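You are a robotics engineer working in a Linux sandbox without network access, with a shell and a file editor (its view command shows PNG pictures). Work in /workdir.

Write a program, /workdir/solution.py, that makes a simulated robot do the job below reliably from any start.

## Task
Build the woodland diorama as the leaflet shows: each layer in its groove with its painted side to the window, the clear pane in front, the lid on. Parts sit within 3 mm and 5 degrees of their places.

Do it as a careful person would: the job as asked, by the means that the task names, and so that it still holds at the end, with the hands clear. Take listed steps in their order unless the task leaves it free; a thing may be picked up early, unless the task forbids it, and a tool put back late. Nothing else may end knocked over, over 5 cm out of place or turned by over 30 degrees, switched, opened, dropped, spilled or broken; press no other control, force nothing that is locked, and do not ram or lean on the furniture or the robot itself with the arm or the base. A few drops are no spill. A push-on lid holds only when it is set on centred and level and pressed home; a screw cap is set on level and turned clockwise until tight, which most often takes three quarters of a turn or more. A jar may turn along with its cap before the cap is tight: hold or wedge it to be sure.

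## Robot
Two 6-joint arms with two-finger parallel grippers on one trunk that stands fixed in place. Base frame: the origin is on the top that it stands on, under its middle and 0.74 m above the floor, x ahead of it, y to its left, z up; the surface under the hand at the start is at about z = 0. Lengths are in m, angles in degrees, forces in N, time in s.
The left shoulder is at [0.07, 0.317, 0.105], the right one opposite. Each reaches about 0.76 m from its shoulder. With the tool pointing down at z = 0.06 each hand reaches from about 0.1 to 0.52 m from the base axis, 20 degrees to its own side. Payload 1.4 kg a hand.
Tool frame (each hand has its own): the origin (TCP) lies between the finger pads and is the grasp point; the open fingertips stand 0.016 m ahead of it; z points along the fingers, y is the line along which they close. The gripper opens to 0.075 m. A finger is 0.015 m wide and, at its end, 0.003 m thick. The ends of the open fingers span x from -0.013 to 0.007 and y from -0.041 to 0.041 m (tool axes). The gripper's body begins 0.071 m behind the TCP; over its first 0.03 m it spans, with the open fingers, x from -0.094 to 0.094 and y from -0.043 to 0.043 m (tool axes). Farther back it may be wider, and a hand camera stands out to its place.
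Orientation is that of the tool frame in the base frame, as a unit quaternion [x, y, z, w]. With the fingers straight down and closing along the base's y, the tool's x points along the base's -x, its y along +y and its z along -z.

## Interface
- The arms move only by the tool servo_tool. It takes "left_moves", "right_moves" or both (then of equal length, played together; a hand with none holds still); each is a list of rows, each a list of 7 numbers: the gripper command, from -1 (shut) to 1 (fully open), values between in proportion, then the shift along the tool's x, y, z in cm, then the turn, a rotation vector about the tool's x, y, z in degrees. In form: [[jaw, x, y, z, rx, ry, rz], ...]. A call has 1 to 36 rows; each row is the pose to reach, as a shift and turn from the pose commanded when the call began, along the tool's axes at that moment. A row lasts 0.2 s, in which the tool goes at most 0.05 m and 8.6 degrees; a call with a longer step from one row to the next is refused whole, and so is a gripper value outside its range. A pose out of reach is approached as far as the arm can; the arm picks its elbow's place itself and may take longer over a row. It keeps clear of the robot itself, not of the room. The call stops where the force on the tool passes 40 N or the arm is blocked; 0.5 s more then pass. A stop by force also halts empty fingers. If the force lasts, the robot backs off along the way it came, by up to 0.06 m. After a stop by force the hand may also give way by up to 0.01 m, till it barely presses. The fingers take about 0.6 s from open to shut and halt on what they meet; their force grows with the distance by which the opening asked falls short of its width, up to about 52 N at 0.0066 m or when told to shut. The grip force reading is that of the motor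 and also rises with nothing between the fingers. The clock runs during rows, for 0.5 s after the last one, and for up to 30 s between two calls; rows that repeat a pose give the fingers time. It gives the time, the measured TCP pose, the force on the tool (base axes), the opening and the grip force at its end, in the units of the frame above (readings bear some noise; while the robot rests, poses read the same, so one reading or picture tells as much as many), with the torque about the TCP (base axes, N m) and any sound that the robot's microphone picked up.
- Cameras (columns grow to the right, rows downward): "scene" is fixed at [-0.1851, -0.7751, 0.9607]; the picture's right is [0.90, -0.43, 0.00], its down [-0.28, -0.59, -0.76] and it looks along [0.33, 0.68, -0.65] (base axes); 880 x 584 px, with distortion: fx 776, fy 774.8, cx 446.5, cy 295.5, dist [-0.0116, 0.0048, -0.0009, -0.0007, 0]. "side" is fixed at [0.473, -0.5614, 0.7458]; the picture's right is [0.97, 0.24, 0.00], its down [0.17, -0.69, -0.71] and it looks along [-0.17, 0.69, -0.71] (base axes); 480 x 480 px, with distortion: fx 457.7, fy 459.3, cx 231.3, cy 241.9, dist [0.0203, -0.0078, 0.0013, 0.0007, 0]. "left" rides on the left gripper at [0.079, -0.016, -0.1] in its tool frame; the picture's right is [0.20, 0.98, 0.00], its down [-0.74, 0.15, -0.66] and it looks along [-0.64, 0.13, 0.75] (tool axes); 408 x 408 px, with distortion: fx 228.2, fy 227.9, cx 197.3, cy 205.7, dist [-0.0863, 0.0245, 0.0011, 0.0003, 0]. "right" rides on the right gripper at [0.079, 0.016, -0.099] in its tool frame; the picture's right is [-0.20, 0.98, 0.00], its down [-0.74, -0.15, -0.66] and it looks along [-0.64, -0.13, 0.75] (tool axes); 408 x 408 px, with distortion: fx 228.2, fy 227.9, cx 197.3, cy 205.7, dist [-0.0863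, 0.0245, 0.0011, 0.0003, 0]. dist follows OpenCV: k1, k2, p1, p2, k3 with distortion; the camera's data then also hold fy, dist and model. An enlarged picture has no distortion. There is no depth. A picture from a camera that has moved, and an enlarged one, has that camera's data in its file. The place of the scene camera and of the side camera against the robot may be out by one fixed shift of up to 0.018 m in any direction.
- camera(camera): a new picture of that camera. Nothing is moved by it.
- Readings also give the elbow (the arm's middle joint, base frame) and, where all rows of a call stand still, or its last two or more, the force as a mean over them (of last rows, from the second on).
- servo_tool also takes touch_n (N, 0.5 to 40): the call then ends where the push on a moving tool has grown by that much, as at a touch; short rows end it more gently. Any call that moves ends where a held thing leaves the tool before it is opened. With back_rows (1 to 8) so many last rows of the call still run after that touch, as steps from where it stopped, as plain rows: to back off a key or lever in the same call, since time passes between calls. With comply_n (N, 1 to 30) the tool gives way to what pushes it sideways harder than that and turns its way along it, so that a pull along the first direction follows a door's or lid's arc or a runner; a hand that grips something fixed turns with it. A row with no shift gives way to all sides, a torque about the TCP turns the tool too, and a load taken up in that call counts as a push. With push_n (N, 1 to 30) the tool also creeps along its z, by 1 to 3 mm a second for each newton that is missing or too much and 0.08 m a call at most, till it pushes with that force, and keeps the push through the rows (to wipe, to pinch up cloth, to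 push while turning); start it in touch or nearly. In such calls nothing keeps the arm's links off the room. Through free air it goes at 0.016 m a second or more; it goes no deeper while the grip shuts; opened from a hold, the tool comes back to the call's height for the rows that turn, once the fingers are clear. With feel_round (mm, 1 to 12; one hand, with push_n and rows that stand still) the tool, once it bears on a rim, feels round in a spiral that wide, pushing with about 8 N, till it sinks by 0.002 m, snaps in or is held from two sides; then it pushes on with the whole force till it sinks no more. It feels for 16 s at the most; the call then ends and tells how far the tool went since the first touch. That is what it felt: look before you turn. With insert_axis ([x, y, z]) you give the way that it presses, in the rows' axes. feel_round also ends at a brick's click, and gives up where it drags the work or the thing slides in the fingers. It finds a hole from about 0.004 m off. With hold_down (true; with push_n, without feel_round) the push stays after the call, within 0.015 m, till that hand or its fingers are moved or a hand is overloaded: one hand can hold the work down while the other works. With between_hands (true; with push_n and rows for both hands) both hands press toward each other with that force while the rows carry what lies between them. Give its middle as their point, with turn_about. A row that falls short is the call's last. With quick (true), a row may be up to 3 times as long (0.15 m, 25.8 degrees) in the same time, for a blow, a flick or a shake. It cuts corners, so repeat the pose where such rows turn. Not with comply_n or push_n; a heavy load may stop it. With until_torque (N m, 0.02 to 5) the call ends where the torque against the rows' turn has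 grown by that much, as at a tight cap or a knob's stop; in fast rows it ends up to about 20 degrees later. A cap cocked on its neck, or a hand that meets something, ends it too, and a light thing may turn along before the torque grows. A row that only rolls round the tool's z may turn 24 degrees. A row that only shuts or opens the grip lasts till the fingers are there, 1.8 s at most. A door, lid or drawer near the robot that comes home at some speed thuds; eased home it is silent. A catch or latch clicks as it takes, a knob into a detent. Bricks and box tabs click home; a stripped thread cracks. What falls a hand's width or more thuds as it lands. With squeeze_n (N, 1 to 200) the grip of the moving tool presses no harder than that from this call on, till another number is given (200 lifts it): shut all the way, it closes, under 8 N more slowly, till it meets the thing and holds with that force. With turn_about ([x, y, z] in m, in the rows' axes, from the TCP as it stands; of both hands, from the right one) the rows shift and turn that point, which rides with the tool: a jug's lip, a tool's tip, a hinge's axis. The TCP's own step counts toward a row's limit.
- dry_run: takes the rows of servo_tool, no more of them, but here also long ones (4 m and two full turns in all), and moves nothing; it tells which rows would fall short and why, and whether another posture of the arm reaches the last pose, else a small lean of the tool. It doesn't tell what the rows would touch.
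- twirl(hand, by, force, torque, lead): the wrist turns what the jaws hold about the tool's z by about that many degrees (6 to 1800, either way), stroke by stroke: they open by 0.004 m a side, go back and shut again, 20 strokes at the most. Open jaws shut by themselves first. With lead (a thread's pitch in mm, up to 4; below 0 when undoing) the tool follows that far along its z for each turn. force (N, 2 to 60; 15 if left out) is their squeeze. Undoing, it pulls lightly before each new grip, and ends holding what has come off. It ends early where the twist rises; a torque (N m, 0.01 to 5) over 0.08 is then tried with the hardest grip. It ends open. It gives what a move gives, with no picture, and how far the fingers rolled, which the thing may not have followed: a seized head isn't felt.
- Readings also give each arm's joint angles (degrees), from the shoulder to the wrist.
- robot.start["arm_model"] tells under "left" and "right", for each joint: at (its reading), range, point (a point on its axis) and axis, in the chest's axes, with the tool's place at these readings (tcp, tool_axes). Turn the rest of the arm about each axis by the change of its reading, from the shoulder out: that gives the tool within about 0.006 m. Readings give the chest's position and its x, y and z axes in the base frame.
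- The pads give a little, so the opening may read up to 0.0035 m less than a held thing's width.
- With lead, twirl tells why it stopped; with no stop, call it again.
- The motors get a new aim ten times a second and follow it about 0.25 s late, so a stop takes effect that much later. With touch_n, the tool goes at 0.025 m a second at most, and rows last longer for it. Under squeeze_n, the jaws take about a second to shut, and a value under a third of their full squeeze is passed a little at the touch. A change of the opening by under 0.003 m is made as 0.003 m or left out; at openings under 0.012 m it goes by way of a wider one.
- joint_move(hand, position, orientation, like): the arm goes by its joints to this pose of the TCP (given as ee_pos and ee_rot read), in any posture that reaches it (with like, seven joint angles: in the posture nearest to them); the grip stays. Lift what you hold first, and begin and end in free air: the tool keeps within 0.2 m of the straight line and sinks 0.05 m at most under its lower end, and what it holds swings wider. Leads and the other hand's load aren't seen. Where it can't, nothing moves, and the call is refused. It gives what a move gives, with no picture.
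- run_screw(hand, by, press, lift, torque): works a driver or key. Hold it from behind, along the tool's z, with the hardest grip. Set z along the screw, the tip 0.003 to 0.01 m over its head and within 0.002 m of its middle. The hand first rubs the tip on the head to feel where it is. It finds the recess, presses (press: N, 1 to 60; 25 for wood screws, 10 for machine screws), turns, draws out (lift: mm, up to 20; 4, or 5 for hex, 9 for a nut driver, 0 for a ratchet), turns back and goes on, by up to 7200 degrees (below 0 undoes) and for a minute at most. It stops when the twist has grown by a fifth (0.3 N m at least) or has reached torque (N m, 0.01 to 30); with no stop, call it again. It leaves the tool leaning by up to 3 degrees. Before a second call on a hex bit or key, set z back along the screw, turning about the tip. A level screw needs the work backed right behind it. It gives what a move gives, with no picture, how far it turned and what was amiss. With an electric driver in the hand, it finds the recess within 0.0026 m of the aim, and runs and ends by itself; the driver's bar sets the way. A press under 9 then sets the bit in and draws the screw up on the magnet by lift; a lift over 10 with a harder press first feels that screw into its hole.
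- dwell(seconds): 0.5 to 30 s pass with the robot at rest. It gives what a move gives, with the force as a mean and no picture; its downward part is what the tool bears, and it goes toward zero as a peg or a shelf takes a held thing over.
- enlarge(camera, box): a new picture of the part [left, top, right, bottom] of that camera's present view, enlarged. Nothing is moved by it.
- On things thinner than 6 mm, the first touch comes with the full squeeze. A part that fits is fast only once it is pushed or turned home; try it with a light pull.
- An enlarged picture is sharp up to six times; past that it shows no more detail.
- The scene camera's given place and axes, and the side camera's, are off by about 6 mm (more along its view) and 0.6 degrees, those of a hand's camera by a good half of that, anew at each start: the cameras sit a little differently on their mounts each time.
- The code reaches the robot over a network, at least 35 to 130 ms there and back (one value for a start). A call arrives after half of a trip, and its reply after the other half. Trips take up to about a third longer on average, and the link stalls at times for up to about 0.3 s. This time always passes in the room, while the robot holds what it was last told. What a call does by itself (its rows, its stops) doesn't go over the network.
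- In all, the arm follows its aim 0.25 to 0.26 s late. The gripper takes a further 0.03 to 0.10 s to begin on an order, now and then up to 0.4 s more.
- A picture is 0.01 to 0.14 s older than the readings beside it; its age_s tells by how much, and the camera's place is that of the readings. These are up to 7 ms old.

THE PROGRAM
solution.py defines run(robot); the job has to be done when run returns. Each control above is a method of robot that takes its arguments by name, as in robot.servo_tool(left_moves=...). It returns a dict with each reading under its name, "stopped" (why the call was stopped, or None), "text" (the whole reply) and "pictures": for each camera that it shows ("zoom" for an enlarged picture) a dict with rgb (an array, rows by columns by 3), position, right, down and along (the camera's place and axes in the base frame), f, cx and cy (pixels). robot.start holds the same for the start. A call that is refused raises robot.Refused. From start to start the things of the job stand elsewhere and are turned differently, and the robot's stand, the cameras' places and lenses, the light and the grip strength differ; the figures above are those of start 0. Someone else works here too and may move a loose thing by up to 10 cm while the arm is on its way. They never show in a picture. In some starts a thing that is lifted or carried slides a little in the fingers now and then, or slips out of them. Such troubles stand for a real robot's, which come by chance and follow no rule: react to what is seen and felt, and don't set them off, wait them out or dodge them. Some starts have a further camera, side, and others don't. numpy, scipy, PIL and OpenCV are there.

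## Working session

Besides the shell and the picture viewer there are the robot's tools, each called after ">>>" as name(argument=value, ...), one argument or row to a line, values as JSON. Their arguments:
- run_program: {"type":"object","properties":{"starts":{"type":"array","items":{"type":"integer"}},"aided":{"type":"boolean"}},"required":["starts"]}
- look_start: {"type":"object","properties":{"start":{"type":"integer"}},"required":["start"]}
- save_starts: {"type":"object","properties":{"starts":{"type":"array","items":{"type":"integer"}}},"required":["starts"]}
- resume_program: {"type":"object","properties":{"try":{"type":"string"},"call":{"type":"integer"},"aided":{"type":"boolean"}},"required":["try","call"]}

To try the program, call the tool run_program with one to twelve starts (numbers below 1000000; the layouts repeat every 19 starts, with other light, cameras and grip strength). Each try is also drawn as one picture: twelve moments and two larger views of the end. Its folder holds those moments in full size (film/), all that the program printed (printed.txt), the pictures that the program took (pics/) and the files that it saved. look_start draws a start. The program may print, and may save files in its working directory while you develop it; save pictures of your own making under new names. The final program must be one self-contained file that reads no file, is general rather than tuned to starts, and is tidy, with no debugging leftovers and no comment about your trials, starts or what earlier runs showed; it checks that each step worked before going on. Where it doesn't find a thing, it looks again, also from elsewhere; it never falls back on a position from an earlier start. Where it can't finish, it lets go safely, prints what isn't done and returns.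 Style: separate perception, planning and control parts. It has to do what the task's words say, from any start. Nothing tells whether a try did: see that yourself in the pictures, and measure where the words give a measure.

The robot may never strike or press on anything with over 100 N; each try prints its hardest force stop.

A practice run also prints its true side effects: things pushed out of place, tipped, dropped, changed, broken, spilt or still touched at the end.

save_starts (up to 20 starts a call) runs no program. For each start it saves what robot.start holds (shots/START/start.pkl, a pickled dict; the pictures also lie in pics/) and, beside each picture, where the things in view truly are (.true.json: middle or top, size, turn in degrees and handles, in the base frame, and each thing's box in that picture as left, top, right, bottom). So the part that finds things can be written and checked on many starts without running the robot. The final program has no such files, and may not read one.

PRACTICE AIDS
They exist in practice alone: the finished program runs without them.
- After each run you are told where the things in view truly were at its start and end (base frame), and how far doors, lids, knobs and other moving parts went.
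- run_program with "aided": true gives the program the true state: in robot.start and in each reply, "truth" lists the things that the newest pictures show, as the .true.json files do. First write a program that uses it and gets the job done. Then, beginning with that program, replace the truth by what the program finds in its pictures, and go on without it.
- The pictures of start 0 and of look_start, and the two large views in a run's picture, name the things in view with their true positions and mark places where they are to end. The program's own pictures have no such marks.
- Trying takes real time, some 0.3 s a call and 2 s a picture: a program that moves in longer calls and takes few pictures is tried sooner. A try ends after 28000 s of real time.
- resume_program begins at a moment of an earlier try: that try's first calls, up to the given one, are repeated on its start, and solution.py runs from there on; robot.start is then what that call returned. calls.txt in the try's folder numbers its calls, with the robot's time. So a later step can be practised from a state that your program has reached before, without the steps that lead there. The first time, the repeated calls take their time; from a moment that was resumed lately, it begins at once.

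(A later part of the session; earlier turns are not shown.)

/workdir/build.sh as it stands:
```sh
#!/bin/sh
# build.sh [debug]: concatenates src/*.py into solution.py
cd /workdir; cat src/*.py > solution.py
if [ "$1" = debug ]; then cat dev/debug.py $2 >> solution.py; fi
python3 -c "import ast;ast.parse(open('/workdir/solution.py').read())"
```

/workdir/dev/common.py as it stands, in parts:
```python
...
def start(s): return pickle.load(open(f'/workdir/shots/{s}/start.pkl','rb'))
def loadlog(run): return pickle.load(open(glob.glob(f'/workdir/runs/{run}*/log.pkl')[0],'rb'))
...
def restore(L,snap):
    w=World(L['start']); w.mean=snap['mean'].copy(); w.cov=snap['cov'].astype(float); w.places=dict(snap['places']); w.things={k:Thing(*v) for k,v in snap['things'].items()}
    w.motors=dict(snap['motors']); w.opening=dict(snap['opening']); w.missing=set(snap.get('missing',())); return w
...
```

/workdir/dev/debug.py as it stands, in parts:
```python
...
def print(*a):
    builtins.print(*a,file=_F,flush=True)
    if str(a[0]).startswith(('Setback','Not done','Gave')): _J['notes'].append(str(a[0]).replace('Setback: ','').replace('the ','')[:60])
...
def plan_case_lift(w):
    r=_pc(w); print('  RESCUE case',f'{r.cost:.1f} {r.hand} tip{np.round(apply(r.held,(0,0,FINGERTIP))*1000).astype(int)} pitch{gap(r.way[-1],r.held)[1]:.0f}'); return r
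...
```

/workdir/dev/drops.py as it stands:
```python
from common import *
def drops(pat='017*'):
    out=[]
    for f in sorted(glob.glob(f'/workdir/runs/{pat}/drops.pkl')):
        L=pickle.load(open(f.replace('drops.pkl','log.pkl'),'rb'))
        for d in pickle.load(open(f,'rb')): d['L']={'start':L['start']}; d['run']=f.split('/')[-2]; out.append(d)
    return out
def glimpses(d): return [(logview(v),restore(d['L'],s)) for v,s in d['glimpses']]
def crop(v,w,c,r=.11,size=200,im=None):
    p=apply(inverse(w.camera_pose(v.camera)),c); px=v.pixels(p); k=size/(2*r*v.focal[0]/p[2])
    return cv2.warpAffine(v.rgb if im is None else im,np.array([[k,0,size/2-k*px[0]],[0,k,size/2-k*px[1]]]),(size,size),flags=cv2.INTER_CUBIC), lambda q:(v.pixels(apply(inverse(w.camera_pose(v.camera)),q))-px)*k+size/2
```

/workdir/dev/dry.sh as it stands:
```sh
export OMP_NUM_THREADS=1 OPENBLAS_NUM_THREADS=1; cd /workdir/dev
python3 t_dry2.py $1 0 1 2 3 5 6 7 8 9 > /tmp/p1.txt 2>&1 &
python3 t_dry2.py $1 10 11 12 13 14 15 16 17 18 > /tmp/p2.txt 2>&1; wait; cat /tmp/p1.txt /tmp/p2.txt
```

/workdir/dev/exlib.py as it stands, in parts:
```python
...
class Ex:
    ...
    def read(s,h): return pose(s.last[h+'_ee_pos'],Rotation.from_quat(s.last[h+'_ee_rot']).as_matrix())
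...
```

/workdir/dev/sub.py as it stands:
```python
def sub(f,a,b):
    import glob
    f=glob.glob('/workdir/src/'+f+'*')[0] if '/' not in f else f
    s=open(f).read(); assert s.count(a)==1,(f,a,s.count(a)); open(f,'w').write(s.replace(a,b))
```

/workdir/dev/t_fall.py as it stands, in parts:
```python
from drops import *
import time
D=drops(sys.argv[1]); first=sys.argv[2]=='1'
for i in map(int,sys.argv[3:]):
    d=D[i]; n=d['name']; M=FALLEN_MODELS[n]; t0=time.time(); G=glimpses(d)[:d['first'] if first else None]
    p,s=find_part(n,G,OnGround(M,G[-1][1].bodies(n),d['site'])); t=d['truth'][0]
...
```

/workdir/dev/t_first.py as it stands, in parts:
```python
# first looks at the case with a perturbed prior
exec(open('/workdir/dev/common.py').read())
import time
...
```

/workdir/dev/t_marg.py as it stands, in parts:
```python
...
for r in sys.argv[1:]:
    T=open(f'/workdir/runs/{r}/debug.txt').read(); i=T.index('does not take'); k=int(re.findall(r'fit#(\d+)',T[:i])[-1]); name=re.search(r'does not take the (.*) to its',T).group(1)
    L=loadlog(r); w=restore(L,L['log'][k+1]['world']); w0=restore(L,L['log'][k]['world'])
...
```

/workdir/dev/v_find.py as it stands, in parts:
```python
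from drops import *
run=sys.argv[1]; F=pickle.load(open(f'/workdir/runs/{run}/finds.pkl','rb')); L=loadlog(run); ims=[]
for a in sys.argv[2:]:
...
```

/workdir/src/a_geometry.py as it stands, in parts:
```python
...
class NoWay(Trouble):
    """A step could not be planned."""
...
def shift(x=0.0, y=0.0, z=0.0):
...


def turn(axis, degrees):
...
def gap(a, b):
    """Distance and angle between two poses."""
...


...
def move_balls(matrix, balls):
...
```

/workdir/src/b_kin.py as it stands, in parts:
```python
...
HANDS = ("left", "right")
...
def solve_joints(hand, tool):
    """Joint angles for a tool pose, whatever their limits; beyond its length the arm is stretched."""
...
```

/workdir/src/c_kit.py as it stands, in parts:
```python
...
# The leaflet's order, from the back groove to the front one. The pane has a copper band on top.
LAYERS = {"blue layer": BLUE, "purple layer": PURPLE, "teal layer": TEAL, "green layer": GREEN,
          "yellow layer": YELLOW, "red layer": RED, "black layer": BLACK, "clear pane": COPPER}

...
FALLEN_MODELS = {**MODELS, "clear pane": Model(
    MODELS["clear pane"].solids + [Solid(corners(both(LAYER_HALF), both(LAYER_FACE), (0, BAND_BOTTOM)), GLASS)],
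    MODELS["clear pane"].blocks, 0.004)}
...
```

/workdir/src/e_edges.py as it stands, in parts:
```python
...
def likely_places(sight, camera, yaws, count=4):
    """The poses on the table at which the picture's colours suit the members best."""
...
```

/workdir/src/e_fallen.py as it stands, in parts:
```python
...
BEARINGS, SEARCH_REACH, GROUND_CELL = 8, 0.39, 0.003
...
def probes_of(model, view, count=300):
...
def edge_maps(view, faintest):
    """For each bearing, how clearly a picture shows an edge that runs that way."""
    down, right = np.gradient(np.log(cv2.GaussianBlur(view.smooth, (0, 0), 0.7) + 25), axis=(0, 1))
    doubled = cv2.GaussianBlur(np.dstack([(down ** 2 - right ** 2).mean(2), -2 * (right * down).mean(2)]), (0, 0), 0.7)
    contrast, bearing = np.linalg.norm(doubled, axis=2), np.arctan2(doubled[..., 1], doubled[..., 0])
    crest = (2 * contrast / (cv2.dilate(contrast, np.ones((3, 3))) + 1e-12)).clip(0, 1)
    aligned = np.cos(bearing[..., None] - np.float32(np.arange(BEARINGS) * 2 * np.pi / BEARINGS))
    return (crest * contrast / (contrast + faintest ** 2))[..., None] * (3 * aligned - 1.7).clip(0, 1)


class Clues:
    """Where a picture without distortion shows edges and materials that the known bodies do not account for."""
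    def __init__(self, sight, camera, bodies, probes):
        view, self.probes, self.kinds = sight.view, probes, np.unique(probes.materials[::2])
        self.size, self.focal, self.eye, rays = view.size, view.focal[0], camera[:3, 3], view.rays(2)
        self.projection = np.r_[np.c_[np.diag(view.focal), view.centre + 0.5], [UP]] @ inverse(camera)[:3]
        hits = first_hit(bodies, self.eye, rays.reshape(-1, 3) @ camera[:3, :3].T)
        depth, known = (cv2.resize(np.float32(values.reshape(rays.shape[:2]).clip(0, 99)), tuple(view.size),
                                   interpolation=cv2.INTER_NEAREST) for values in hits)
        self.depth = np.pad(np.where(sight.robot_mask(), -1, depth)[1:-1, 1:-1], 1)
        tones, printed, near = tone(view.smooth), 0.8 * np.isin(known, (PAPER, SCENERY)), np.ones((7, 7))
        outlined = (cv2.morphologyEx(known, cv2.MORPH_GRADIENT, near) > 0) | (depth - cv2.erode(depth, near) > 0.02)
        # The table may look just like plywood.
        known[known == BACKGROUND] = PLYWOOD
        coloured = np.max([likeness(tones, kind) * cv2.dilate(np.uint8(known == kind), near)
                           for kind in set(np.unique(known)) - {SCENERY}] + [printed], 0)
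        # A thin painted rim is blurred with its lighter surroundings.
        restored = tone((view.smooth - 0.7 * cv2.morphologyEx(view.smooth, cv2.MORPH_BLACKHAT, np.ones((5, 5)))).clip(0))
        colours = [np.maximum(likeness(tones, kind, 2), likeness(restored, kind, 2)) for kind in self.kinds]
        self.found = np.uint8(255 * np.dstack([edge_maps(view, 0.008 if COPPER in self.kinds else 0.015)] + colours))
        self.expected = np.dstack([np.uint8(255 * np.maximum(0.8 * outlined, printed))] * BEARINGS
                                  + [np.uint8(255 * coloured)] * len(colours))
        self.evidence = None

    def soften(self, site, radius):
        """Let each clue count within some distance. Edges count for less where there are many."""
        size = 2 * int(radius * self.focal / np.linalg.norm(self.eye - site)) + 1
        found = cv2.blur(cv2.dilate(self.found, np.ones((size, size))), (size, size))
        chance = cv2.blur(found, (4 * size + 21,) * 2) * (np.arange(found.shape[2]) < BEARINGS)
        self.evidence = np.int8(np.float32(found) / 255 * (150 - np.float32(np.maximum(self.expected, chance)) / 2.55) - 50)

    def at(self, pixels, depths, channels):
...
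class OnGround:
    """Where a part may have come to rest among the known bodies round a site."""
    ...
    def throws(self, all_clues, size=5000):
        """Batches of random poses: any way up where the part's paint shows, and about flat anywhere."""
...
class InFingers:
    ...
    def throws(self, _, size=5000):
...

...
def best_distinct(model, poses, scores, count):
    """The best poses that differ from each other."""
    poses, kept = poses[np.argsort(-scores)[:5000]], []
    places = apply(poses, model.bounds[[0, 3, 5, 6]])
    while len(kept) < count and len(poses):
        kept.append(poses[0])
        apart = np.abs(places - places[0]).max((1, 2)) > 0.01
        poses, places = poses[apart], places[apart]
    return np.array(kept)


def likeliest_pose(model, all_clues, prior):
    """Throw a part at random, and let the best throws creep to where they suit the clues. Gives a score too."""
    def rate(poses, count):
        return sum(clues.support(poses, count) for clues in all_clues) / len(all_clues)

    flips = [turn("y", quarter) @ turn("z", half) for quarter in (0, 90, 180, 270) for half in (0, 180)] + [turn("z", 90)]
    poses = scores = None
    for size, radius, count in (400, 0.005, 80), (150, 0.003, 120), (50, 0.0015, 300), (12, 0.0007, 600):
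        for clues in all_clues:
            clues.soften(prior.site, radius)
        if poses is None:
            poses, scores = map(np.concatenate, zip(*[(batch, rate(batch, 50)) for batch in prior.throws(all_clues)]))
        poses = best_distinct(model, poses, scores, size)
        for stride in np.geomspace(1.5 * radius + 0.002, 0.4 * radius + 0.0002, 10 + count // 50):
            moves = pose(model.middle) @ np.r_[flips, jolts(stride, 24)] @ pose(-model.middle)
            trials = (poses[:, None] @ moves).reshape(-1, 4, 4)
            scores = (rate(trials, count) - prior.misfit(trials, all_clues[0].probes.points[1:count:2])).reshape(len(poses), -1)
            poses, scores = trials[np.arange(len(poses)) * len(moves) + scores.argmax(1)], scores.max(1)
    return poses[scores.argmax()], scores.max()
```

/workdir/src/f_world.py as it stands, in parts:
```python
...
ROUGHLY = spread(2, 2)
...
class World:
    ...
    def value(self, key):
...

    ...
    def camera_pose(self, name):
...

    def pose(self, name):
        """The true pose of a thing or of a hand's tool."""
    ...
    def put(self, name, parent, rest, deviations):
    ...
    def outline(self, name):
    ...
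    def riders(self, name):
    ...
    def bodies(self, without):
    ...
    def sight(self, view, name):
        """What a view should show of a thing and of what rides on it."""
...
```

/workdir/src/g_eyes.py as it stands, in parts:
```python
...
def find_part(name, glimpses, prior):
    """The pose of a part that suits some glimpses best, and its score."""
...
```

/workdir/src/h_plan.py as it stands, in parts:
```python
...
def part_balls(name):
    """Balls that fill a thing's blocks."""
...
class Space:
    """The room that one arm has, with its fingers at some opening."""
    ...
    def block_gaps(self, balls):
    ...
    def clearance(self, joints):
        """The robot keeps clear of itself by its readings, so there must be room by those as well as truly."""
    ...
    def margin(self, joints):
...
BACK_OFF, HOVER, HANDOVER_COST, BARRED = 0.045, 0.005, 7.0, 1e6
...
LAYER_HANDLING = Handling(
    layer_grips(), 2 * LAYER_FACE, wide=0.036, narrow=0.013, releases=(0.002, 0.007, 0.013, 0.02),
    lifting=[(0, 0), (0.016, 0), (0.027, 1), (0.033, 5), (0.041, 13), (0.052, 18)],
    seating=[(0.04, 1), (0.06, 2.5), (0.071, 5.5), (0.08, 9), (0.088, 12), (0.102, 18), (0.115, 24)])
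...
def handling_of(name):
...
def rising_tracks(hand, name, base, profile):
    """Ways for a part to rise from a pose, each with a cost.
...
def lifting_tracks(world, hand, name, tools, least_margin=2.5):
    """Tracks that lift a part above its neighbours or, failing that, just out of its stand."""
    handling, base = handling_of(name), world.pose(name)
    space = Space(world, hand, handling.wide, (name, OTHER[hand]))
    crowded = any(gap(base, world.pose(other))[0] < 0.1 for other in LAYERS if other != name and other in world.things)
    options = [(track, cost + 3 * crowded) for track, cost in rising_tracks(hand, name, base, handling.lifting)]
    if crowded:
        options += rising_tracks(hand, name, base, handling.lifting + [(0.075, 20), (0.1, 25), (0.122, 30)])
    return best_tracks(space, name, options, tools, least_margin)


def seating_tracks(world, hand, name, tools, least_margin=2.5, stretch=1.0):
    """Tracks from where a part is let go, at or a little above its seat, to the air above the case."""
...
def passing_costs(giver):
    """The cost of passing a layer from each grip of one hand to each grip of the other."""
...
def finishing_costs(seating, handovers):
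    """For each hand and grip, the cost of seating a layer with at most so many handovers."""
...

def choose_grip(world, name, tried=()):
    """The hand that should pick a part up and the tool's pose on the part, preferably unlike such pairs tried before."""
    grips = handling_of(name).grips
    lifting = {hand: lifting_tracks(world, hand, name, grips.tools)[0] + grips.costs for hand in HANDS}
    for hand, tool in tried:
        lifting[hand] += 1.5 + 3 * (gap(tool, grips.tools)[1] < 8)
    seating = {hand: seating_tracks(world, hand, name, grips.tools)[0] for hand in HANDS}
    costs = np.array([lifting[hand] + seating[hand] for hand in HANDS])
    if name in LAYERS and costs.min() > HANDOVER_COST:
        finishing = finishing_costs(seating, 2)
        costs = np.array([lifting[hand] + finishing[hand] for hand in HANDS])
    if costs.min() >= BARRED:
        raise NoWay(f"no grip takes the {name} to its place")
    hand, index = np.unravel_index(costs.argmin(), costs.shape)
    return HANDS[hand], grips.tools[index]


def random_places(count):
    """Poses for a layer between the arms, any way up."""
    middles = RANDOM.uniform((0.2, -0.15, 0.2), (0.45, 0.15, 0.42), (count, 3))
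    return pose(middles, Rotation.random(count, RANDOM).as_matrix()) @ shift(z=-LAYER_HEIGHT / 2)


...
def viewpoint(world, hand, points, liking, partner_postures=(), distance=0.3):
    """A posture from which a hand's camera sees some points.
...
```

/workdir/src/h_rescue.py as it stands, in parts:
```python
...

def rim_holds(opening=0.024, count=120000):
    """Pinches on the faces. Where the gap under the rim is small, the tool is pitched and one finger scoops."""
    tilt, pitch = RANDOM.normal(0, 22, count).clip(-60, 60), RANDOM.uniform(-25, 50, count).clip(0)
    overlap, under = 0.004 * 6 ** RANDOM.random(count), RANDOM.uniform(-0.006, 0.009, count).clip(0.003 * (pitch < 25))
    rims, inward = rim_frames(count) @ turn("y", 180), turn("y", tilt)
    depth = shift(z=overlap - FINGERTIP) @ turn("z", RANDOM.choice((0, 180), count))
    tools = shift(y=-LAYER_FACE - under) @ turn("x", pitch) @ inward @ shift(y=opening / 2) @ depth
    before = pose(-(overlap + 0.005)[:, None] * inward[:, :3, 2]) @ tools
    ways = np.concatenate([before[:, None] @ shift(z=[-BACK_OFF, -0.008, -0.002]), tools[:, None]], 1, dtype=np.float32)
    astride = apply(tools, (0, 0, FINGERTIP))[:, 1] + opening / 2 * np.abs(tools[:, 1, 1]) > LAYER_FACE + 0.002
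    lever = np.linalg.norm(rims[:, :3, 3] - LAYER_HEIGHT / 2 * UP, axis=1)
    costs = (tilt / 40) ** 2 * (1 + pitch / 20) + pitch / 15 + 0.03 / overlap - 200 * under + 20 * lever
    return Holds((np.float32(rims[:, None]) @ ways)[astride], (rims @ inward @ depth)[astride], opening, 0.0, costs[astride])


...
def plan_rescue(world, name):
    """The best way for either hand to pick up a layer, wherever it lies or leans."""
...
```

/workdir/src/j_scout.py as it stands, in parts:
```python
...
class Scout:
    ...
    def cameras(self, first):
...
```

```bash
cd /workdir && export OMP_NUM_THREADS=1 OPENBLAS_NUM_THREADS=1 && cat > dev/t_a.py <<'E'
exec(open('/workdir/dev/common.py').read())
import re
g=LAYER_HANDLING.grips
for r,name in (('028_start222','green layer'),('028_start217','black layer'),('028_start221','red layer'),('028_start224','green layer'),('028_start228','purple layer')):
    T=open(f'/workdir/runs/{r}/debug.txt').read(); i=T.index('Setback'); k=int(re.findall(r'fit#(\d+)',T[:i])[-1]); L=loadlog(r); w=restore(L,L['log'][k+1]['world'])
    print(r,name,(1000*w.value(name)[:3]).round(1),np.degrees(w.value(name)[3:]).round(1),[(n,w.pose(n)[:3,3].round(3).tolist()) for n in w.riders(None)])
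    for h in HANDS:
        a=lifting_tracks(w,h,name,g.tools)[0]; b=seating_tracks(w,h,name,g.tools)[0]; print('  ',h,(a<BARRED).sum(),(b<BARRED).sum())
    try: h,t=choose_grip(w,name); print('   ->',h)
    except NoWay:
      h='left'; sp=Space(w,h,.036,(name,'right'))
      for tr,c in list(rising_tracks(h,name,w.pose(name),LAYER_HANDLING.lifting))[:4:3]:
        q=solve_joints(h,tr[None]@g.tools[:,None]); m=sp.margin(q); i=np.argsort(-m.min(1))[:3]
        for k in i: print(c,k,m[k].round(1),(sp.clearance(q[k])*1000).round(1),sp.block_gaps(move_balls(tr[-3:],part_balls(name))))
E
python3 dev/t_a.py; grep "leaflet" runs/028_start222/debug.txt | head -24 | cut -c1-100
```

```text
028_start222 green layer [0. 0. 0.] [0. 0. 0.] [('case', [0.403, 0.118, 0.0]), ('rack', [0.337, 0.41, -0.0]), ('leaflet', [0.645, 0.044, 0.0]), ('board', [0.361, -0.221, -0.0])]
   left 2 0
   right 0 18
0 15 [ 7.4  3.9  1.5  0.1 -1.8 -4.5] [-2.3 10.5 20.5 25.3 30.1 38.3] [0.013 0.021 0.032]
0 14 [ 7.5  4.   1.4  0.  -1.9 -4.7] [ 3.4 16.7 22.8 25.4 30.1 38.3] [0.013 0.021 0.032]
0 16 [ 6.9  3.5  1.  -0.3 -2.2 -4.8] [-6.9  3.3 13.5 19.3 27.  37.7] [0.013 0.021 0.032]
2 14 [ 7.5  4.   3.2  8.5 19.4 24.7] [ 3.4 16.7 21.4 18.5 14.5 20.9] [0.013 0.021 0.025]
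2 15 [ 7.4  3.9  3.2  8.4 19.  24.2] [-2.3 10.5 19.3 18.4 14.4 20.8] [0.013 0.021 0.025]
2 13 [ 7.4  3.7  2.9  8.4 19.5 24.9] [ 8.5 19.6 21.6 18.6 14.6 21. ] [0.013 0.021 0.025]
028_start217 black layer [-0.2 -0.1  0. ] [-0.1 -0.   0. ] [('case', [0.396, 0.099, 0.0]), ('rack', [0.294, 0.424, -0.0]), ('leaflet', [0.641, 0.074, 0.0]), ('board', [0.335, -0.221, -0.0])]
   left 65 91
   right 0 27
   -> left
028_start221 red layer [-0.4  0.  -0. ] [-0.1  0.2 -0. ] [('case', [0.254, 0.127, 0.0]), ('rack', [0.339, 0.418, -0.0]), ('board', [0.349, -0.194, -0.0]), ('leaflet', [0.632, 0.097, 0.0])]
   left 140 75
   right 0 30
   -> left
028_start224 green layer [0. 0. 0.] [0. 0. 0.] [('case', [0.239, 0.116, 0.0]), ('rack', [0.326, 0.418, -0.0]), ('board', [0.3, -0.233, -0.0])]
   left 111 68
   right 0 36
   -> left
028_start228 purple layer [0. 0. 0.] [0. 0. 0.] [('case', [0.354, 0.138, 0.0]), ('rack', [0.312, 0.398, -0.0]), ('leaflet', [0.645, 0.05, 0.0]), ('board', [0.331, -0.221, -0.0])]
   left 60 79
   right 0 13
   -> left
    fit#12 scene leaflet 0.66 n262 c0.83/285 [12.  -2.   2.6 -0.1  0.2 10. ]
    fit#13 scene leaflet 0.69 n241 c0.88/269 [ 11.2  66.8   2.6  -0.2   0.2 -10. ]
    fit#14 scene leaflet 0.46 n257 c0.80/281 [ -9.4 -42.6   1.3   0.   -0.2  19.2]
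    fit#15 scene leaflet 0.36 n269 c0.79/291 [15.4  2.9  0.   0.   0.   8.9]
    fit#18 side leaflet 0.60 n183 c0.89/215 [ 5.3 -5.9 -2.2 -0.4 -0.7  0. ]
    fit#26 scene leaflet 0.65 n257 c0.84/289 [-0.3  0.4  0.7 -0.1  0.  -0.1]
    fit#30 side leaflet 0.52 n184 c0.90/217 [ 0.6 -0.6 -0.8 -0.2 -0.1  0.1]
    fit#34 left leaflet 0.00 n0 c-1.00/0 [0. 0. 0. 0. 0. 0.]
    fit#38 left leaflet 0.68 n93 c0.89/229 [-1.2 -1.3 -3.5 -0.5  0.2  0.1]
    fit#42 right leaflet 0.82 n47 c0.75/85 [-1.5 -0.6  1.7  0.2  0.1  0.2]
    fit#46 right leaflet 0.59 n60 c0.75/101 [ 1.4 -3.1 -8.2 -1.3  0.  -0.2]
   leaflet None [646.2  54.2   0.4  -0.1   0.1 -90.5]
```

```bash
cd /workdir && export OMP_NUM_THREADS=1 OPENBLAS_NUM_THREADS=1 && cat > /tmp/e.py <<'E'
exec(open('/workdir/dev/sub.py').read())
s=open('/workdir/src/h_plan.py').read(); a=s.index('def choose_grip'); b=s.index('def random_places')
s=s[:a]+'''def grip_costs(world, name, tried, least_margin):
    """For each hand and grip, the cost of taking a part to its place. Hands and grips that were tried before cost more."""
    grips = handling_of(name).grips
    lifting = {hand: lifting_tracks(world, hand, name, grips.tools, least_margin)[0] + grips.costs for hand in HANDS}
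    for hand, tool in tried:
        lifting[hand] += 1.5 + 3 * (gap(tool, grips.tools)[1] < 8)
    seating = {hand: seating_tracks(world, hand, name, grips.tools, max(least_margin, 1))[0] for hand in HANDS}
    if name in LAYERS and min((lifting[hand] + seating[hand]).min() for hand in HANDS) > HANDOVER_COST:
        seating = finishing_costs(seating, 3)
    return np.array([lifting[hand] + seating[hand] for hand in HANDS])


def choose_grip(world, name, tried=()):
    """The hand that should pick a part up, and the tool's pose on the part."""
    for least_margin in 2.5, -0.5:
        costs = grip_costs(world, name, tried, least_margin)
        if costs.min() < BARRED:
            hand, index = np.unravel_index(costs.argmin(), costs.shape)
            return HANDS[hand], handling_of(name).grips.tools[index]
    raise NoWay(f"no grip takes the {name} to its place")


'''+s[b:]
open('/workdir/src/h_plan.py','w').write(s)
sub('h_p','''    """Tracks that lift a part above its neighbours or, failing that, just out of its stand."""''','''    """Tracks that lift a part above its neighbours or, failing that, just out of its stand, at worst leaning early."""''')
sub('h_p','''    options = [(track, cost + 3 * crowded) for track, cost in rising_tracks(hand, name, base, handling.lifting)]
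''','''    early = [(height, max(lean, 6000 * height ** 2)) for height, lean in handling.lifting]
    options = [(track, cost + extra + 3 * crowded) for profile, extra in ((handling.lifting, 0), (early, 2 * HANDOVER_COST))
               for track, cost in rising_tracks(hand, name, base, profile)]
''')
E
python3 /tmp/e.py; sed -n 1,30p dev/t_dry2.py
```

```text
from t_dry import *
op=Space.path
def path(s,a,b):
    t=time.time()
    try:
        r=op(s,a,b)
        if time.time()-t>1.5: print('slow',s.hand,a.round(),b.round(),len(r),time.time()-t)
        return r
    except Trouble:
        print(s.hand,a.round(),b.round(),'other',s.world.joints(OTHER[s.hand]).round(),s.clearance(np.array([a,b])),s.margin(np.array([a,b])),time.time()-t)
        for q in np.linspace(a,b,8):
            carried=np.concatenate([s.gripper,s.load]); u,f,t=arm_balls(s.hand,q,carried); m=np.concatenate([u[len(FOOT_BALLS)+1:],f,t])
            print(q.round(),tool_pose(s.hand,q)[:3,3].round(2),[round(float(x),3) for x in (s.block_gaps(m),ball_gaps(m,POLE_BALLS),ball_gaps(m,s.balls),ball_gaps(t,u),s.clearance(q))])
        raise
Space.path=path
for s in map(int,sys.argv[2:]): dry(s,int(sys.argv[1]),s+100*int(sys.argv[1]))
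```

```bash
cd /workdir && export OMP_NUM_THREADS=1 OPENBLAS_NUM_THREADS=1 && cat dev/t_dry.py; grep -n "def true_world" -A14 dev/t_plan.py | head -30
```

```text
# dry run of the whole job on the true layout with an ideal robot and no vision: checks the planning
from t_plan import *
import common, traceback
G=vars(common)
class FakeRobot:
    class Refused(Exception): pass
    def __init__(s,st): s.start=st; s.r={k:v for k,v in st.items() if k!='pictures'}; s.r['stopped']=None; s.p={h:read_pose(st,h) for h in HANDS}; s.rows=0; s.thick=0
    def servo_tool(s,**k):
        for h in HANDS:
            if h+'_moves' in k:
                rows=np.array(k[h+'_moves']); s.rows+=len(rows)+3
                P=np.array([np.eye(4)]+[twist_to_pose(np.r_[r[1:4]/100,np.radians(r[4:])]) for r in rows]); d,a=gap(P[:-1],P[1:])
                assert d.max()<.05 and a.max()<8.6,(d.max(),a.max())
                s.p[h]=s.p[h]@P[-1]; s.r[h+'_ee_pos']=s.p[h][:3,3]; s.r[h+'_ee_rot']=Rotation.from_matrix(s.p[h][:3,:3]).as_quat()
                s.r[h+'_width']=max((rows[-1,0]+1)/2*.075,s.thick*(rows[-1,0]<-.99))
        return dict(s.r)
def dry(s,jiggle=0,seed=0):
    R=FakeRobot(start(s)); j=Job(R); w=true_world(s); vars(j.world).update(vars(w)); w=j.world; w.missing=set()
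    rg=np.random.default_rng(seed)
    if jiggle:
        for h in HANDS: w.mean[w.places[h,'offset']]=rg.normal(size=6)*[1,1,1.2,2,2,2]; w.mean[w.places[h,'sag']]=[0,.05,.1,.5,.2,0]
    j.eyes.look=lambda names,*a,**k:[True]*len(names)
    for h in HANDS: j.arms.follow({h:[raised(w.joints(h)[0])]},BRISK)
    o=f'{s:2d}'; t0=time.time(); ho=j.hands.hand_over; n=[0]
    def count(name): n[0]+=1; ho(name)
    j.hands.hand_over=count
    for name in SEATS:
        R.thick=handling_of(name).width-.001; r0=R.rows; n[0]=0
        try: j.install(name); o+=f' {R.rows-r0}'+'H'*n[0]
        except Trouble as e:
            o+=f' [{name}: {e} @{[f.name for f in traceback.extract_tb(e.__traceback__)][2:5]}]'; w.put(name,'case',SEATS[name],np.zeros(6))
    print(o,f'{time.time()-t0:.0f}s',flush=True)
if __name__=='__main__':
    for s in map(int,sys.argv[2:]): dry(s,int(sys.argv[1]),s+100*int(sys.argv[1]))
Scout.inspect_case=lambda s:None
3:def true_world(s):
4-    w=World(start(s)); T=truth(s); z=np.zeros(6)
5-    for n,t in T.items():
6-        k={'diorama case':'case','layer rack':'rack','lid board':'board','diorama leaflet':'leaflet'}.get(n)
7-        if k: w.put(k,None,tpose(t),z)
8-    if 'leaflet' not in w.things: w.put('leaflet',None,on_table(.62,.05,-90) if w.pose('case')[1,3]>0 else on_table(.55,-.2,-90),z)
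9-    for n,t in T.items():
10-        k='lid' if n=='skylight lid' else next((l for l in LAYERS if l.split()[0]==n.split()[0]),None)
11-        if k:
12-            p='board' if k in('lid','teal layer','clear pane') else 'rack'; w.put(k,p,inverse(w.pose(p))@tpose(t)@shift(z=.008),z)
13-    return w
14-def desc(t):
15-    p=apply(t,[0,0,PINCH]); return f'f{int(t[1,1]<0)} t{np.degrees(np.arctan2(-t[2,0],-t[2,2])):.0f} ({p[0]*1000:.0f},{p[2]*1000:.0f})'
16-if __name__=='__main__':
17-  for s in map(int,sys.argv[1:]):
```

```bash
cd /workdir && export OMP_NUM_THREADS=1 OPENBLAS_NUM_THREADS=1 && python3 - <<'E'
s=open('/workdir/dev/t_dry.py').read()
s=s.replace("    j.eyes.look=","""    if jiggle>1:
        P=w.pose('case')
        for _ in range(200):
            a=rg.uniform(0,6.28); Q=shift(*(rg.uniform(.04,.1)*np.array([np.cos(a),np.sin(a)])))@P@turn('z',rg.uniform(-10,10))
            B=move_balls(Q,part_balls('case')); B=B[B[:,2]<.03]; B[:,2]=.012; B[:,3]=.001
            if Space(w,'left',0.,['case']).block_gaps(B)>.0105 and Q[0,3]>.17: w.put('case',None,Q,np.zeros(6)); break
    j.eyes.look=""").replace("o=f'{s:2d}';","o=f'{s:2d} {(w.pose(\"case\")[:2,3]*1000).round()}';")
open('/workdir/dev/t_dry.py','w').write(s)
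E
(sh dev/dry.sh 2; sh dev/dry.sh 3) | grep -v slow | cut -c1-260
```

```text
 0 [395. 173.] 182 302H 202 186 214 171 182 200 179 19s
 1 [323. 158.] 188 325H 210 186 220 183 241 192 171 21s
 2 [ 263. -162.] 190 200 341H 163 207 205 196 308H 168 17s
 3 [267.  28.] 190 212 250 161 196 179 179 203 154 17s
 5 [ 337. -234.] 184 208 180 215 164 163 168 183 154 15s
 6 [400. 105.] 232 187 211 211 191 169 204 223 149 17s
 7 [ 225. -301.] 187 228 178 204 171 217 322H 351H 203 15s
 8 [393.  14.] 214 329H 214 209 212 190 [black layer: the black layer caught on the rim @['seat']] 178 135 17s
 9 [ 261. -205.] 175 207 204 185 152 204 217 315H 165 18s
10 [367.  68.] 182 272 154 169 210 180 204 215 150 18s
11 [ 302. -152.] 173 215 180 192 151 160 150 189 164 15s
12 [195.  79.] 198 202 185 173 160 152 169 176 142 17s
13 [366. 187.] 186 201 345H 196 160 183 155 197 183 16s
14 [395.  70.] 191 374H 182 447HH 175 164 157 178 172 19s
15 [328.  93.] 188 223 217 174 219 194 223 198 153 15s
16 [350.  60.] 183 229 197 191 190 175 200 148 137 15s
17 [ 317. -239.] 209 197 187 194 208 177 156 356H 160 16s
18 [ 214. -140.] 205 197 508HH 183 163 161 148 475HH 159 18s
 0 [437.  88.] 269 322H 237 321H 256 186 189 247 154 27s
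 1 [379. 118.] 366H 481HH 192 456HH 210 323H 205 205 158 32s
 2 [ 243. -216.] 197 211 326H 184 200 182 213 319H 175 16s
 3 [338.  84.] 194 354H 186 172 172 160 165 257 156 18s
 5 [ 270. -169.] 194 219 216 190 182 200 147 334H 165 18s
 6 [325. 156.] 313H 215 193 317H 330H 307H 271 179 157 21s
 7 [ 239. -245.] 180 205 204 191 194 164 340H 365H 163 13s
 8 [421.  58.] 215 318H 196 209 206 200 302H 153 154 19s
 9 [ 269. -242.] 186 204 322H 172 177 150 249 351H 155 14s
10 [321. 104.] 180 226 168 189 184 192 253 166 154 18s
11 [ 213. -141.] 173 199 190 189 164 155 148 364H 174 16s
12 [233. 172.] 178 163 196 158 193 180 341H 175 161 15s
13 [299.  89.] 188 196 172 178 162 171 244 177 151 17s
14 [320.  20.] 188 352H 183 406HH 164 167 172 177 151 22s
15 [276.  74.] 191 218 166 184 219 183 189 195 170 13s
16 [322. 148.] 179 173 223 166 194 195 152 184 168 18s
17 [ 253. -132.] 179 190 203 161 179 212 219 219 164 15s
18 [ 264. -124.] 178 197 180 188 175 174 228 312H 160 18s
```

```bash
cd /workdir && for r in 220 223 227; do grep -v "fit#" runs/028_start$r/debug.txt | grep -B8 -m1 Setback | cut -c1-140; echo; done
```

```text
      call203 left rows12 lag [-0.   0.6 -1.3  1.1 -0.3  0.2] strain 1.4 F [-1.5, 3.1, -2.4] w 0.0031 
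  off seat [ 0.   1.8 85.7  0.3  0.3  0.5] in hand [1.3 0.  0.2 0.2 0.  0.1]
      call206 left rows3 lag [ 0.1  0.4 -0.9  1.  -0.8  0.5] strain 1.7 F [-0.7, 1.2, -1.5] w 0.0031 
      call207 left rows3 lag [ 0.   0.2 -0.5  0.7 -0.4  0.5] strain 1.8 F [0.0, -2.1, 1.3] w 0.0031 
  settled 0.7 in 2
      call208 left rows8 lag [ 0.   0.   0.7 -0.3  0.   0.2] strain 3.7 F [-0.2, -1.1, 8.3] w 0.0031 
  off seat [-4.3 -0.7 77.6 -0.1  3.8  0. ] in hand [-6.1  0.   0.7  0.1  4.7  0. ]
      call211 left rows7 lag [-0.1 -0.1 -0.6 -0.6  0.   0.2] strain 6.5 F [0.3, -2.2, 1.3] w 0.0031 
Setback: the black layer caught on the rim.

  off seat [ -2.7   0.2 116.2   0.1  -0.2   0.2] in hand [-1.4 -0.2  1.2  0.  -0.3 -0.1]
      call142 left rows11 lag [-0.  -0.2  0.1 -0.8  0.1 -0.2] strain 2.9 F [0.1, -1.4, -0.2] w 0.003 
  off seat [-1.6 -0.6 87.3 -0.2  0.  -0.1] in hand [-0.9 -0.2  1.1  0.  -0.6 -0.1]
      call145 left rows3 lag [-0.1  0.2 -0.2 -0.5  0.3 -0.4] strain 2.8 F [-1.1, 1.3, 0.1] w 0.003 
  settled 1.2 in 1
      call146 left rows8 lag [-0.1  0.4 -0.2  1.   0.8  0.3] strain 3.9 F [1.1, -2.2, 7.6] w 0.003 
  off seat [-3.5 -0.3 75.6  0.   5.6  0.1] in hand [-12.   -0.4   2.3  -0.1   6.9  -0.1]
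      call149 left rows7 lag [ 0.1  0.1 -0.3  0.6  0.3  0.1] strain 2.5 F [-0.7, 0.5, 0.3] w 0.003 
Setback: the green layer caught on the rim.

  off seat [  1.3  -5.5 115.2   7.7   0.1  -0.8] in hand [ 0.7  0.   0.5  0.1 -0.3  0.1]
      call34 left rows11 lag [-0.  -0.1 -0.1 -0.9 -0.4 -0.6] strain 5.2 F [0.7, -3.3, 1.6] w 0.0029 
  off seat [-3.1  0.1 83.9  3.9  0.8  0. ] in hand [ 1.7 -0.1 -0.3  0.  -0.3  0. ]
      call37 left rows3 lag [-0.  -0.1 -0.1 -0.9 -0.5 -0.5] strain 5.0 F [2.1, -1.6, 0.6] w 0.0029 
  settled 0.8 in 1
      call38 left rows8 lag [ 0.   0.6  0.2 -0.6 -0.2 -0. ] strain 5.4 F [-2.2, 2.1, 5.1] w 0.0029 
  off seat [-4.4 -0.4 78.8  1.8  1.8  0.3] in hand [-3.7 -0.1  0.   0.   2.3  0.1]
      call41 left rows7 lag [-0.1 -0.1  0.3  0.2  0.4  0.5] strain 2.0 F [-3.1, 3.6, -2.8] w 0.0029 
Setback: the blue layer caught on the rim.
```

```bash
cd /workdir/dev && export OMP_NUM_THREADS=1 OPENBLAS_NUM_THREADS=1 && cat > t_mem.py <<'E'
from drops import *
import tracemalloc,resource,time
run=sys.argv[1]; F=pickle.load(open(f'/workdir/runs/{run}/finds.pkl','rb')); L=loadlog(run); L['log']=L['log'][-1:]
rss=lambda:resource.getrusage(0).ru_maxrss//1024
print('base',rss()); tracemalloc.start()
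def T(n,f):
    tracemalloc.reset_peak(); a=tracemalloc.get_traced_memory()[0]; t=time.time()
    try: f()
    except NoWay: pass
    c,p=tracemalloc.get_traced_memory(); print(n,(p-a)>>20,(c-a)>>20,rss(),round(time.time()-t,1))
f=F[1]; f['L']=L; G=glimpses(f); print([v.size for v,_ in G])
T('find',lambda:find_part(f['name'],G,OnGround(FALLEN_MODELS[f['name']],G[-1][1].bodies(f['name']),f['site'])))
w=G[-1][1]; w.put(f['name'],None,f['found'][0],ROUGHLY); w.missing=set()
T('rescue',lambda:plan_rescue(w,f['name']))
T('view',lambda:viewpoint(w,'left',w.outline('case'),lambda x:x[:,2]))
T('view2',lambda:viewpoint(w,'left',np.concatenate([w.outline(n) for n in ['rack']+w.riders('rack')]),lambda x:x[:,2]))
T('pass',lambda:passing_costs('left'))
T('places',lambda:likely_places(w.sight(w.cameras['scene'],'rack'),w.camera_pose('scene'),np.arange(0,360,10)))
T('case',lambda:plan_case_lift(w))
E
python3 t_mem.py 027_start214
```

```text
base 163
[array([408, 408]), array([408, 408]), array([880, 580]), array([480, 480]), array([408, 408]), array([408, 408]), array([880, 580]), array([480, 480])]
find 322 0 582 12.8
rescue 165 0 582 0.9
view 23 0 582 0.4
view2 23 0 582 0.4
pass 41 34 582 2.4
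places 29 0 582 0.6
case 106 0 582 13.5
```

```bash
cd /workdir/dev && export OMP_NUM_THREADS=1 OPENBLAS_NUM_THREADS=1 && cat > /tmp/e.py <<'E'
exec(open('/workdir/dev/sub.py').read())
sub('e_f','''    aligned = np.cos(bearing[..., None] - np.float32(np.arange(BEARINGS) * 2 * np.pi / BEARINGS))
    return (crest * contrast / (contrast + faintest ** 2))[..., None] * (3 * aligned - 1.7).clip(0, 1)
''','''    strength = crest * contrast / (contrast + faintest ** 2)
    return [strength * (3 * np.cos(bearing - 2 * np.pi * k / BEARINGS) - 1.7).clip(0, 1) for k in range(BEARINGS)]
''')
sub('e_f','''        self.found = np.uint8(255 * np.dstack([edge_maps(view, 0.008 if COPPER in self.kinds else 0.015)] + colours))
''','''        edges = edge_maps(view, 0.008 if COPPER in self.kinds else 0.015)
        self.found = np.dstack([np.uint8(255 * clue) for clue in edges + colours])
''')
sub('e_f','''        self.evidence = np.int8(np.float32(found) / 255 * (150 - np.float32(np.maximum(self.expected, chance)) / 2.55) - 50)
''','''        worth = 150 - np.maximum(self.expected, chance) // 5 * 2
        self.evidence = np.int8(np.int16(cv2.multiply(found, worth, scale=1 / 255)) - 50)
''')
sub('e_f','[(batch, rate(batch, 50)) for batch in prior.throws(all_clues)]))','''[(np.float32(batch), rate(batch, 50))
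                                                      for batch in prior.throws(all_clues)]))''')
sub('e_f','    return np.array(kept)\n','    return np.array(kept, float)\n')
sub('h_r','def rim_holds(opening=0.024, count=120000)','def rim_holds(opening=0.024, count=90000)')
E
python3 /tmp/e.py; cat >> t_mem.py <<'E'
m=FALLEN_MODELS[f['name']]; pr=probes_of(m,G[0][0]); v,w=G[2]; C=[]
T('ground',lambda:C.append(OnGround(m,w.bodies(f['name']),f['site'])))
T('clues',lambda:C.append(Clues(w.sight(v,'rack'),w.camera_pose(v.camera),w.bodies(f['name']),pr)))
T('soft',lambda:C[1].soften(f['site'],.005))
T('throws',lambda:[0 for b in C[0].throws(C[1:])])
E
python3 t_mem.py 027_start214; sed -n '/    def first_hit/,/^$/p' ../src/c_kit.py; sed -n '/^def tone/,$p' ../src/d_view.py
```

```text
base 163
[array([408, 408]), array([408, 408]), array([880, 580]), array([480, 480]), array([408, 408]), array([408, 408]), array([880, 580]), array([480, 480])]
find 194 0 473 12.1
rescue 124 0 474 0.9
view 23 0 474 0.4
view2 23 0 474 0.4
pass 41 34 475 2.5
places 29 0 475 0.6
case 106 0 475 15.0
ground 11 0 477 0.2
clues 104 10 477 0.9
soft 30 4 477 0.0
throws 59 0 515 1.0
    def first_hit(self, eye, rays):
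        """The multiple of each ray at which it meets the thing (infinite if it misses), and the material."""
        depth, material = np.full(len(rays), np.inf), np.full(len(rays), BACKGROUND)
        near = np.nonzero(np.linalg.norm(np.cross(unit(rays), self.middle - eye), axis=1) < self.radius)[0]
        rays = rays[near].T
        for planes, kinds in zip(self.planes, self.materials) if len(near) else ():
            slope = planes[:, :3] @ rays + 1e-12
            cut = -(planes[:, :3] @ eye + planes[:, 3])[:, None] / slope
            entries = np.where(slope < 0, cut, 0)
            entry = entries.max(0)
            hit = (entry < np.where(slope > 0, cut, np.inf).min(0)) & (entry < depth[near])
            depth[near[hit]], material[near[hit]] = entry[hit], kinds[entries[:, hit].argmax(0)]
        return depth, material

def tone(rgb):
    """Redness, blueness and lightness."""
    logs = np.log(np.asarray(rgb, np.float32) + 10)
    return np.stack([logs[..., 0] - logs[..., 1], logs[..., 2] - logs[..., 1], logs.max(-1)], -1)


def likeness(tones, material, most_lights=3):
    """How well tones suit a material, from 0 to 1."""
    if material == ANY_PAINT:
        return np.max([likeness(tones, paint) for paint in LAYERS.values() if paint not in (BLACK, COPPER)], 0)
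    shaded, *lights = tone(COLOURS[material])
    hue_slack = 0.055 + 0.1 * np.linalg.norm(shaded[:2])
    slack = np.array([hue_slack, hue_slack * 1.2, 0.3], np.float32)
    offset, miss = (tones - shaded) / slack, np.inf
    for span in (lights[:most_lights] - shaded) / slack:
        share = np.clip(offset @ span / (span @ span), 0, 1)
        miss = np.minimum(miss, np.square(offset - share[..., None] * span).sum(-1))
    return 1 / (1 + (miss / 2.5) ** 2)
```

```bash
cd /workdir && export OMP_NUM_THREADS=1 OPENBLAS_NUM_THREADS=1; cat dev/fall.sh; timeout 560 sh dev/fall.sh '018*' 0 $(seq 0 32) 34 2>&1 | tail -36 | cut -c1-90; ./build.sh debug
```

```text
export OMP_NUM_THREADS=1 OPENBLAS_NUM_THREADS=1; cd /workdir/dev; p=$1; f=$2; shift 2; a=; b=
for i in "$@"; do c="$a $i"; a=$b; b=$c; done
python3 t_fall.py "$p" $f $a > /tmp/p1.txt 2>&1 & python3 t_fall.py "$p" $f $b > /tmp/p2.txt 2>&1; wait; sort -n /tmp/p1.txt /tmp/p2.txt
                                                                                          
                                                                                          
    e=np.linalg.norm(apply(p,(0,0,.0275 if n=='lid' else .05))-t['centre']); a=np.degrees(
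    e=np.linalg.norm(apply(p,(0,0,.0275 if n=='lid' else .05))-t['centre']); a=np.degrees(
  File "/workdir/dev/t_fall.py", line 7, in <module>
  File "/workdir/dev/t_fall.py", line 7, in <module>
NameError: name 'yaw_of' is not defined
NameError: name 'yaw_of' is not defined
Traceback (most recent call last):
Traceback (most recent call last):
```

```bash
cd /workdir && export OMP_NUM_THREADS=1 OPENBLAS_NUM_THREADS=1 && sed -n 7p dev/t_fall.py | cut -c1-400; echo 'yaw_of=heading' >> dev/common.py; timeout 560 sh dev/fall.sh '018*' 0 $(seq 0 32) 34 2>&1 | tail -36 | cut -c1-80; ./build.sh debug
```

```text
    e=np.linalg.norm(apply(p,(0,0,.0275 if n=='lid' else .05))-t['centre']); a=np.degrees(np.arccos(p[2,2]))-t['tilt']; y=(yaw_of(p)-t['yaw']+90)%360-90
0 gre 13s 0.10 7 -1 -0
1 yel 11s 0.10 5 2 -0
2 cle 11s 0.18 6 0 180
3 lid 12s 0.38 5 0 -0
4 pur 13s 0.07 10 -0 -0
5 blu 12s 0.30 5 2 0
6 lid 12s 0.28 6 0 1
7 red 11s 0.19 5 -0 -0
8 yel 14s 0.20 6 -1 -0
9 gre 13s 0.22 8 0 0
10 lid 13s 0.32 6 1 1
11 blu 13s 0.24 9 -1 -0
12 tea 14s 0.13 6 0 0
13 blu 11s 0.32 2 1 -0
14 tea 11s 0.08 1 1 0
15 red 12s 0.25 1 1 -1
16 lid 11s 0.34 3 1 180
17 bla 11s 0.10 9 -1 1
18 cle 11s 0.12 13 1 180
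19 red 13s 0.19 9 -1 1
20 cle 12s 0.21 12 -2 0
21 pur 14s 0.26 14 0 0
22 lid 13s 0.30 10 -0 1
23 blu 13s 0.11 2 -0 -0
24 tea 12s 0.20 3 -0 0
25 pur 11s 0.23 3 1 0
26 cle 10s 0.16 6 -0 0
27 red 11s 0.30 7 0 0
28 pur 12s 0.31 7 -1 0
29 cle 12s 0.26 7 -0 1
30 pur 12s 0.20 2 -1 1
31 gre 12s 0.15 8 -1 2
32 lid 13s 0.40 14 0 2
34 red 11s 0.38 9 1 2
```

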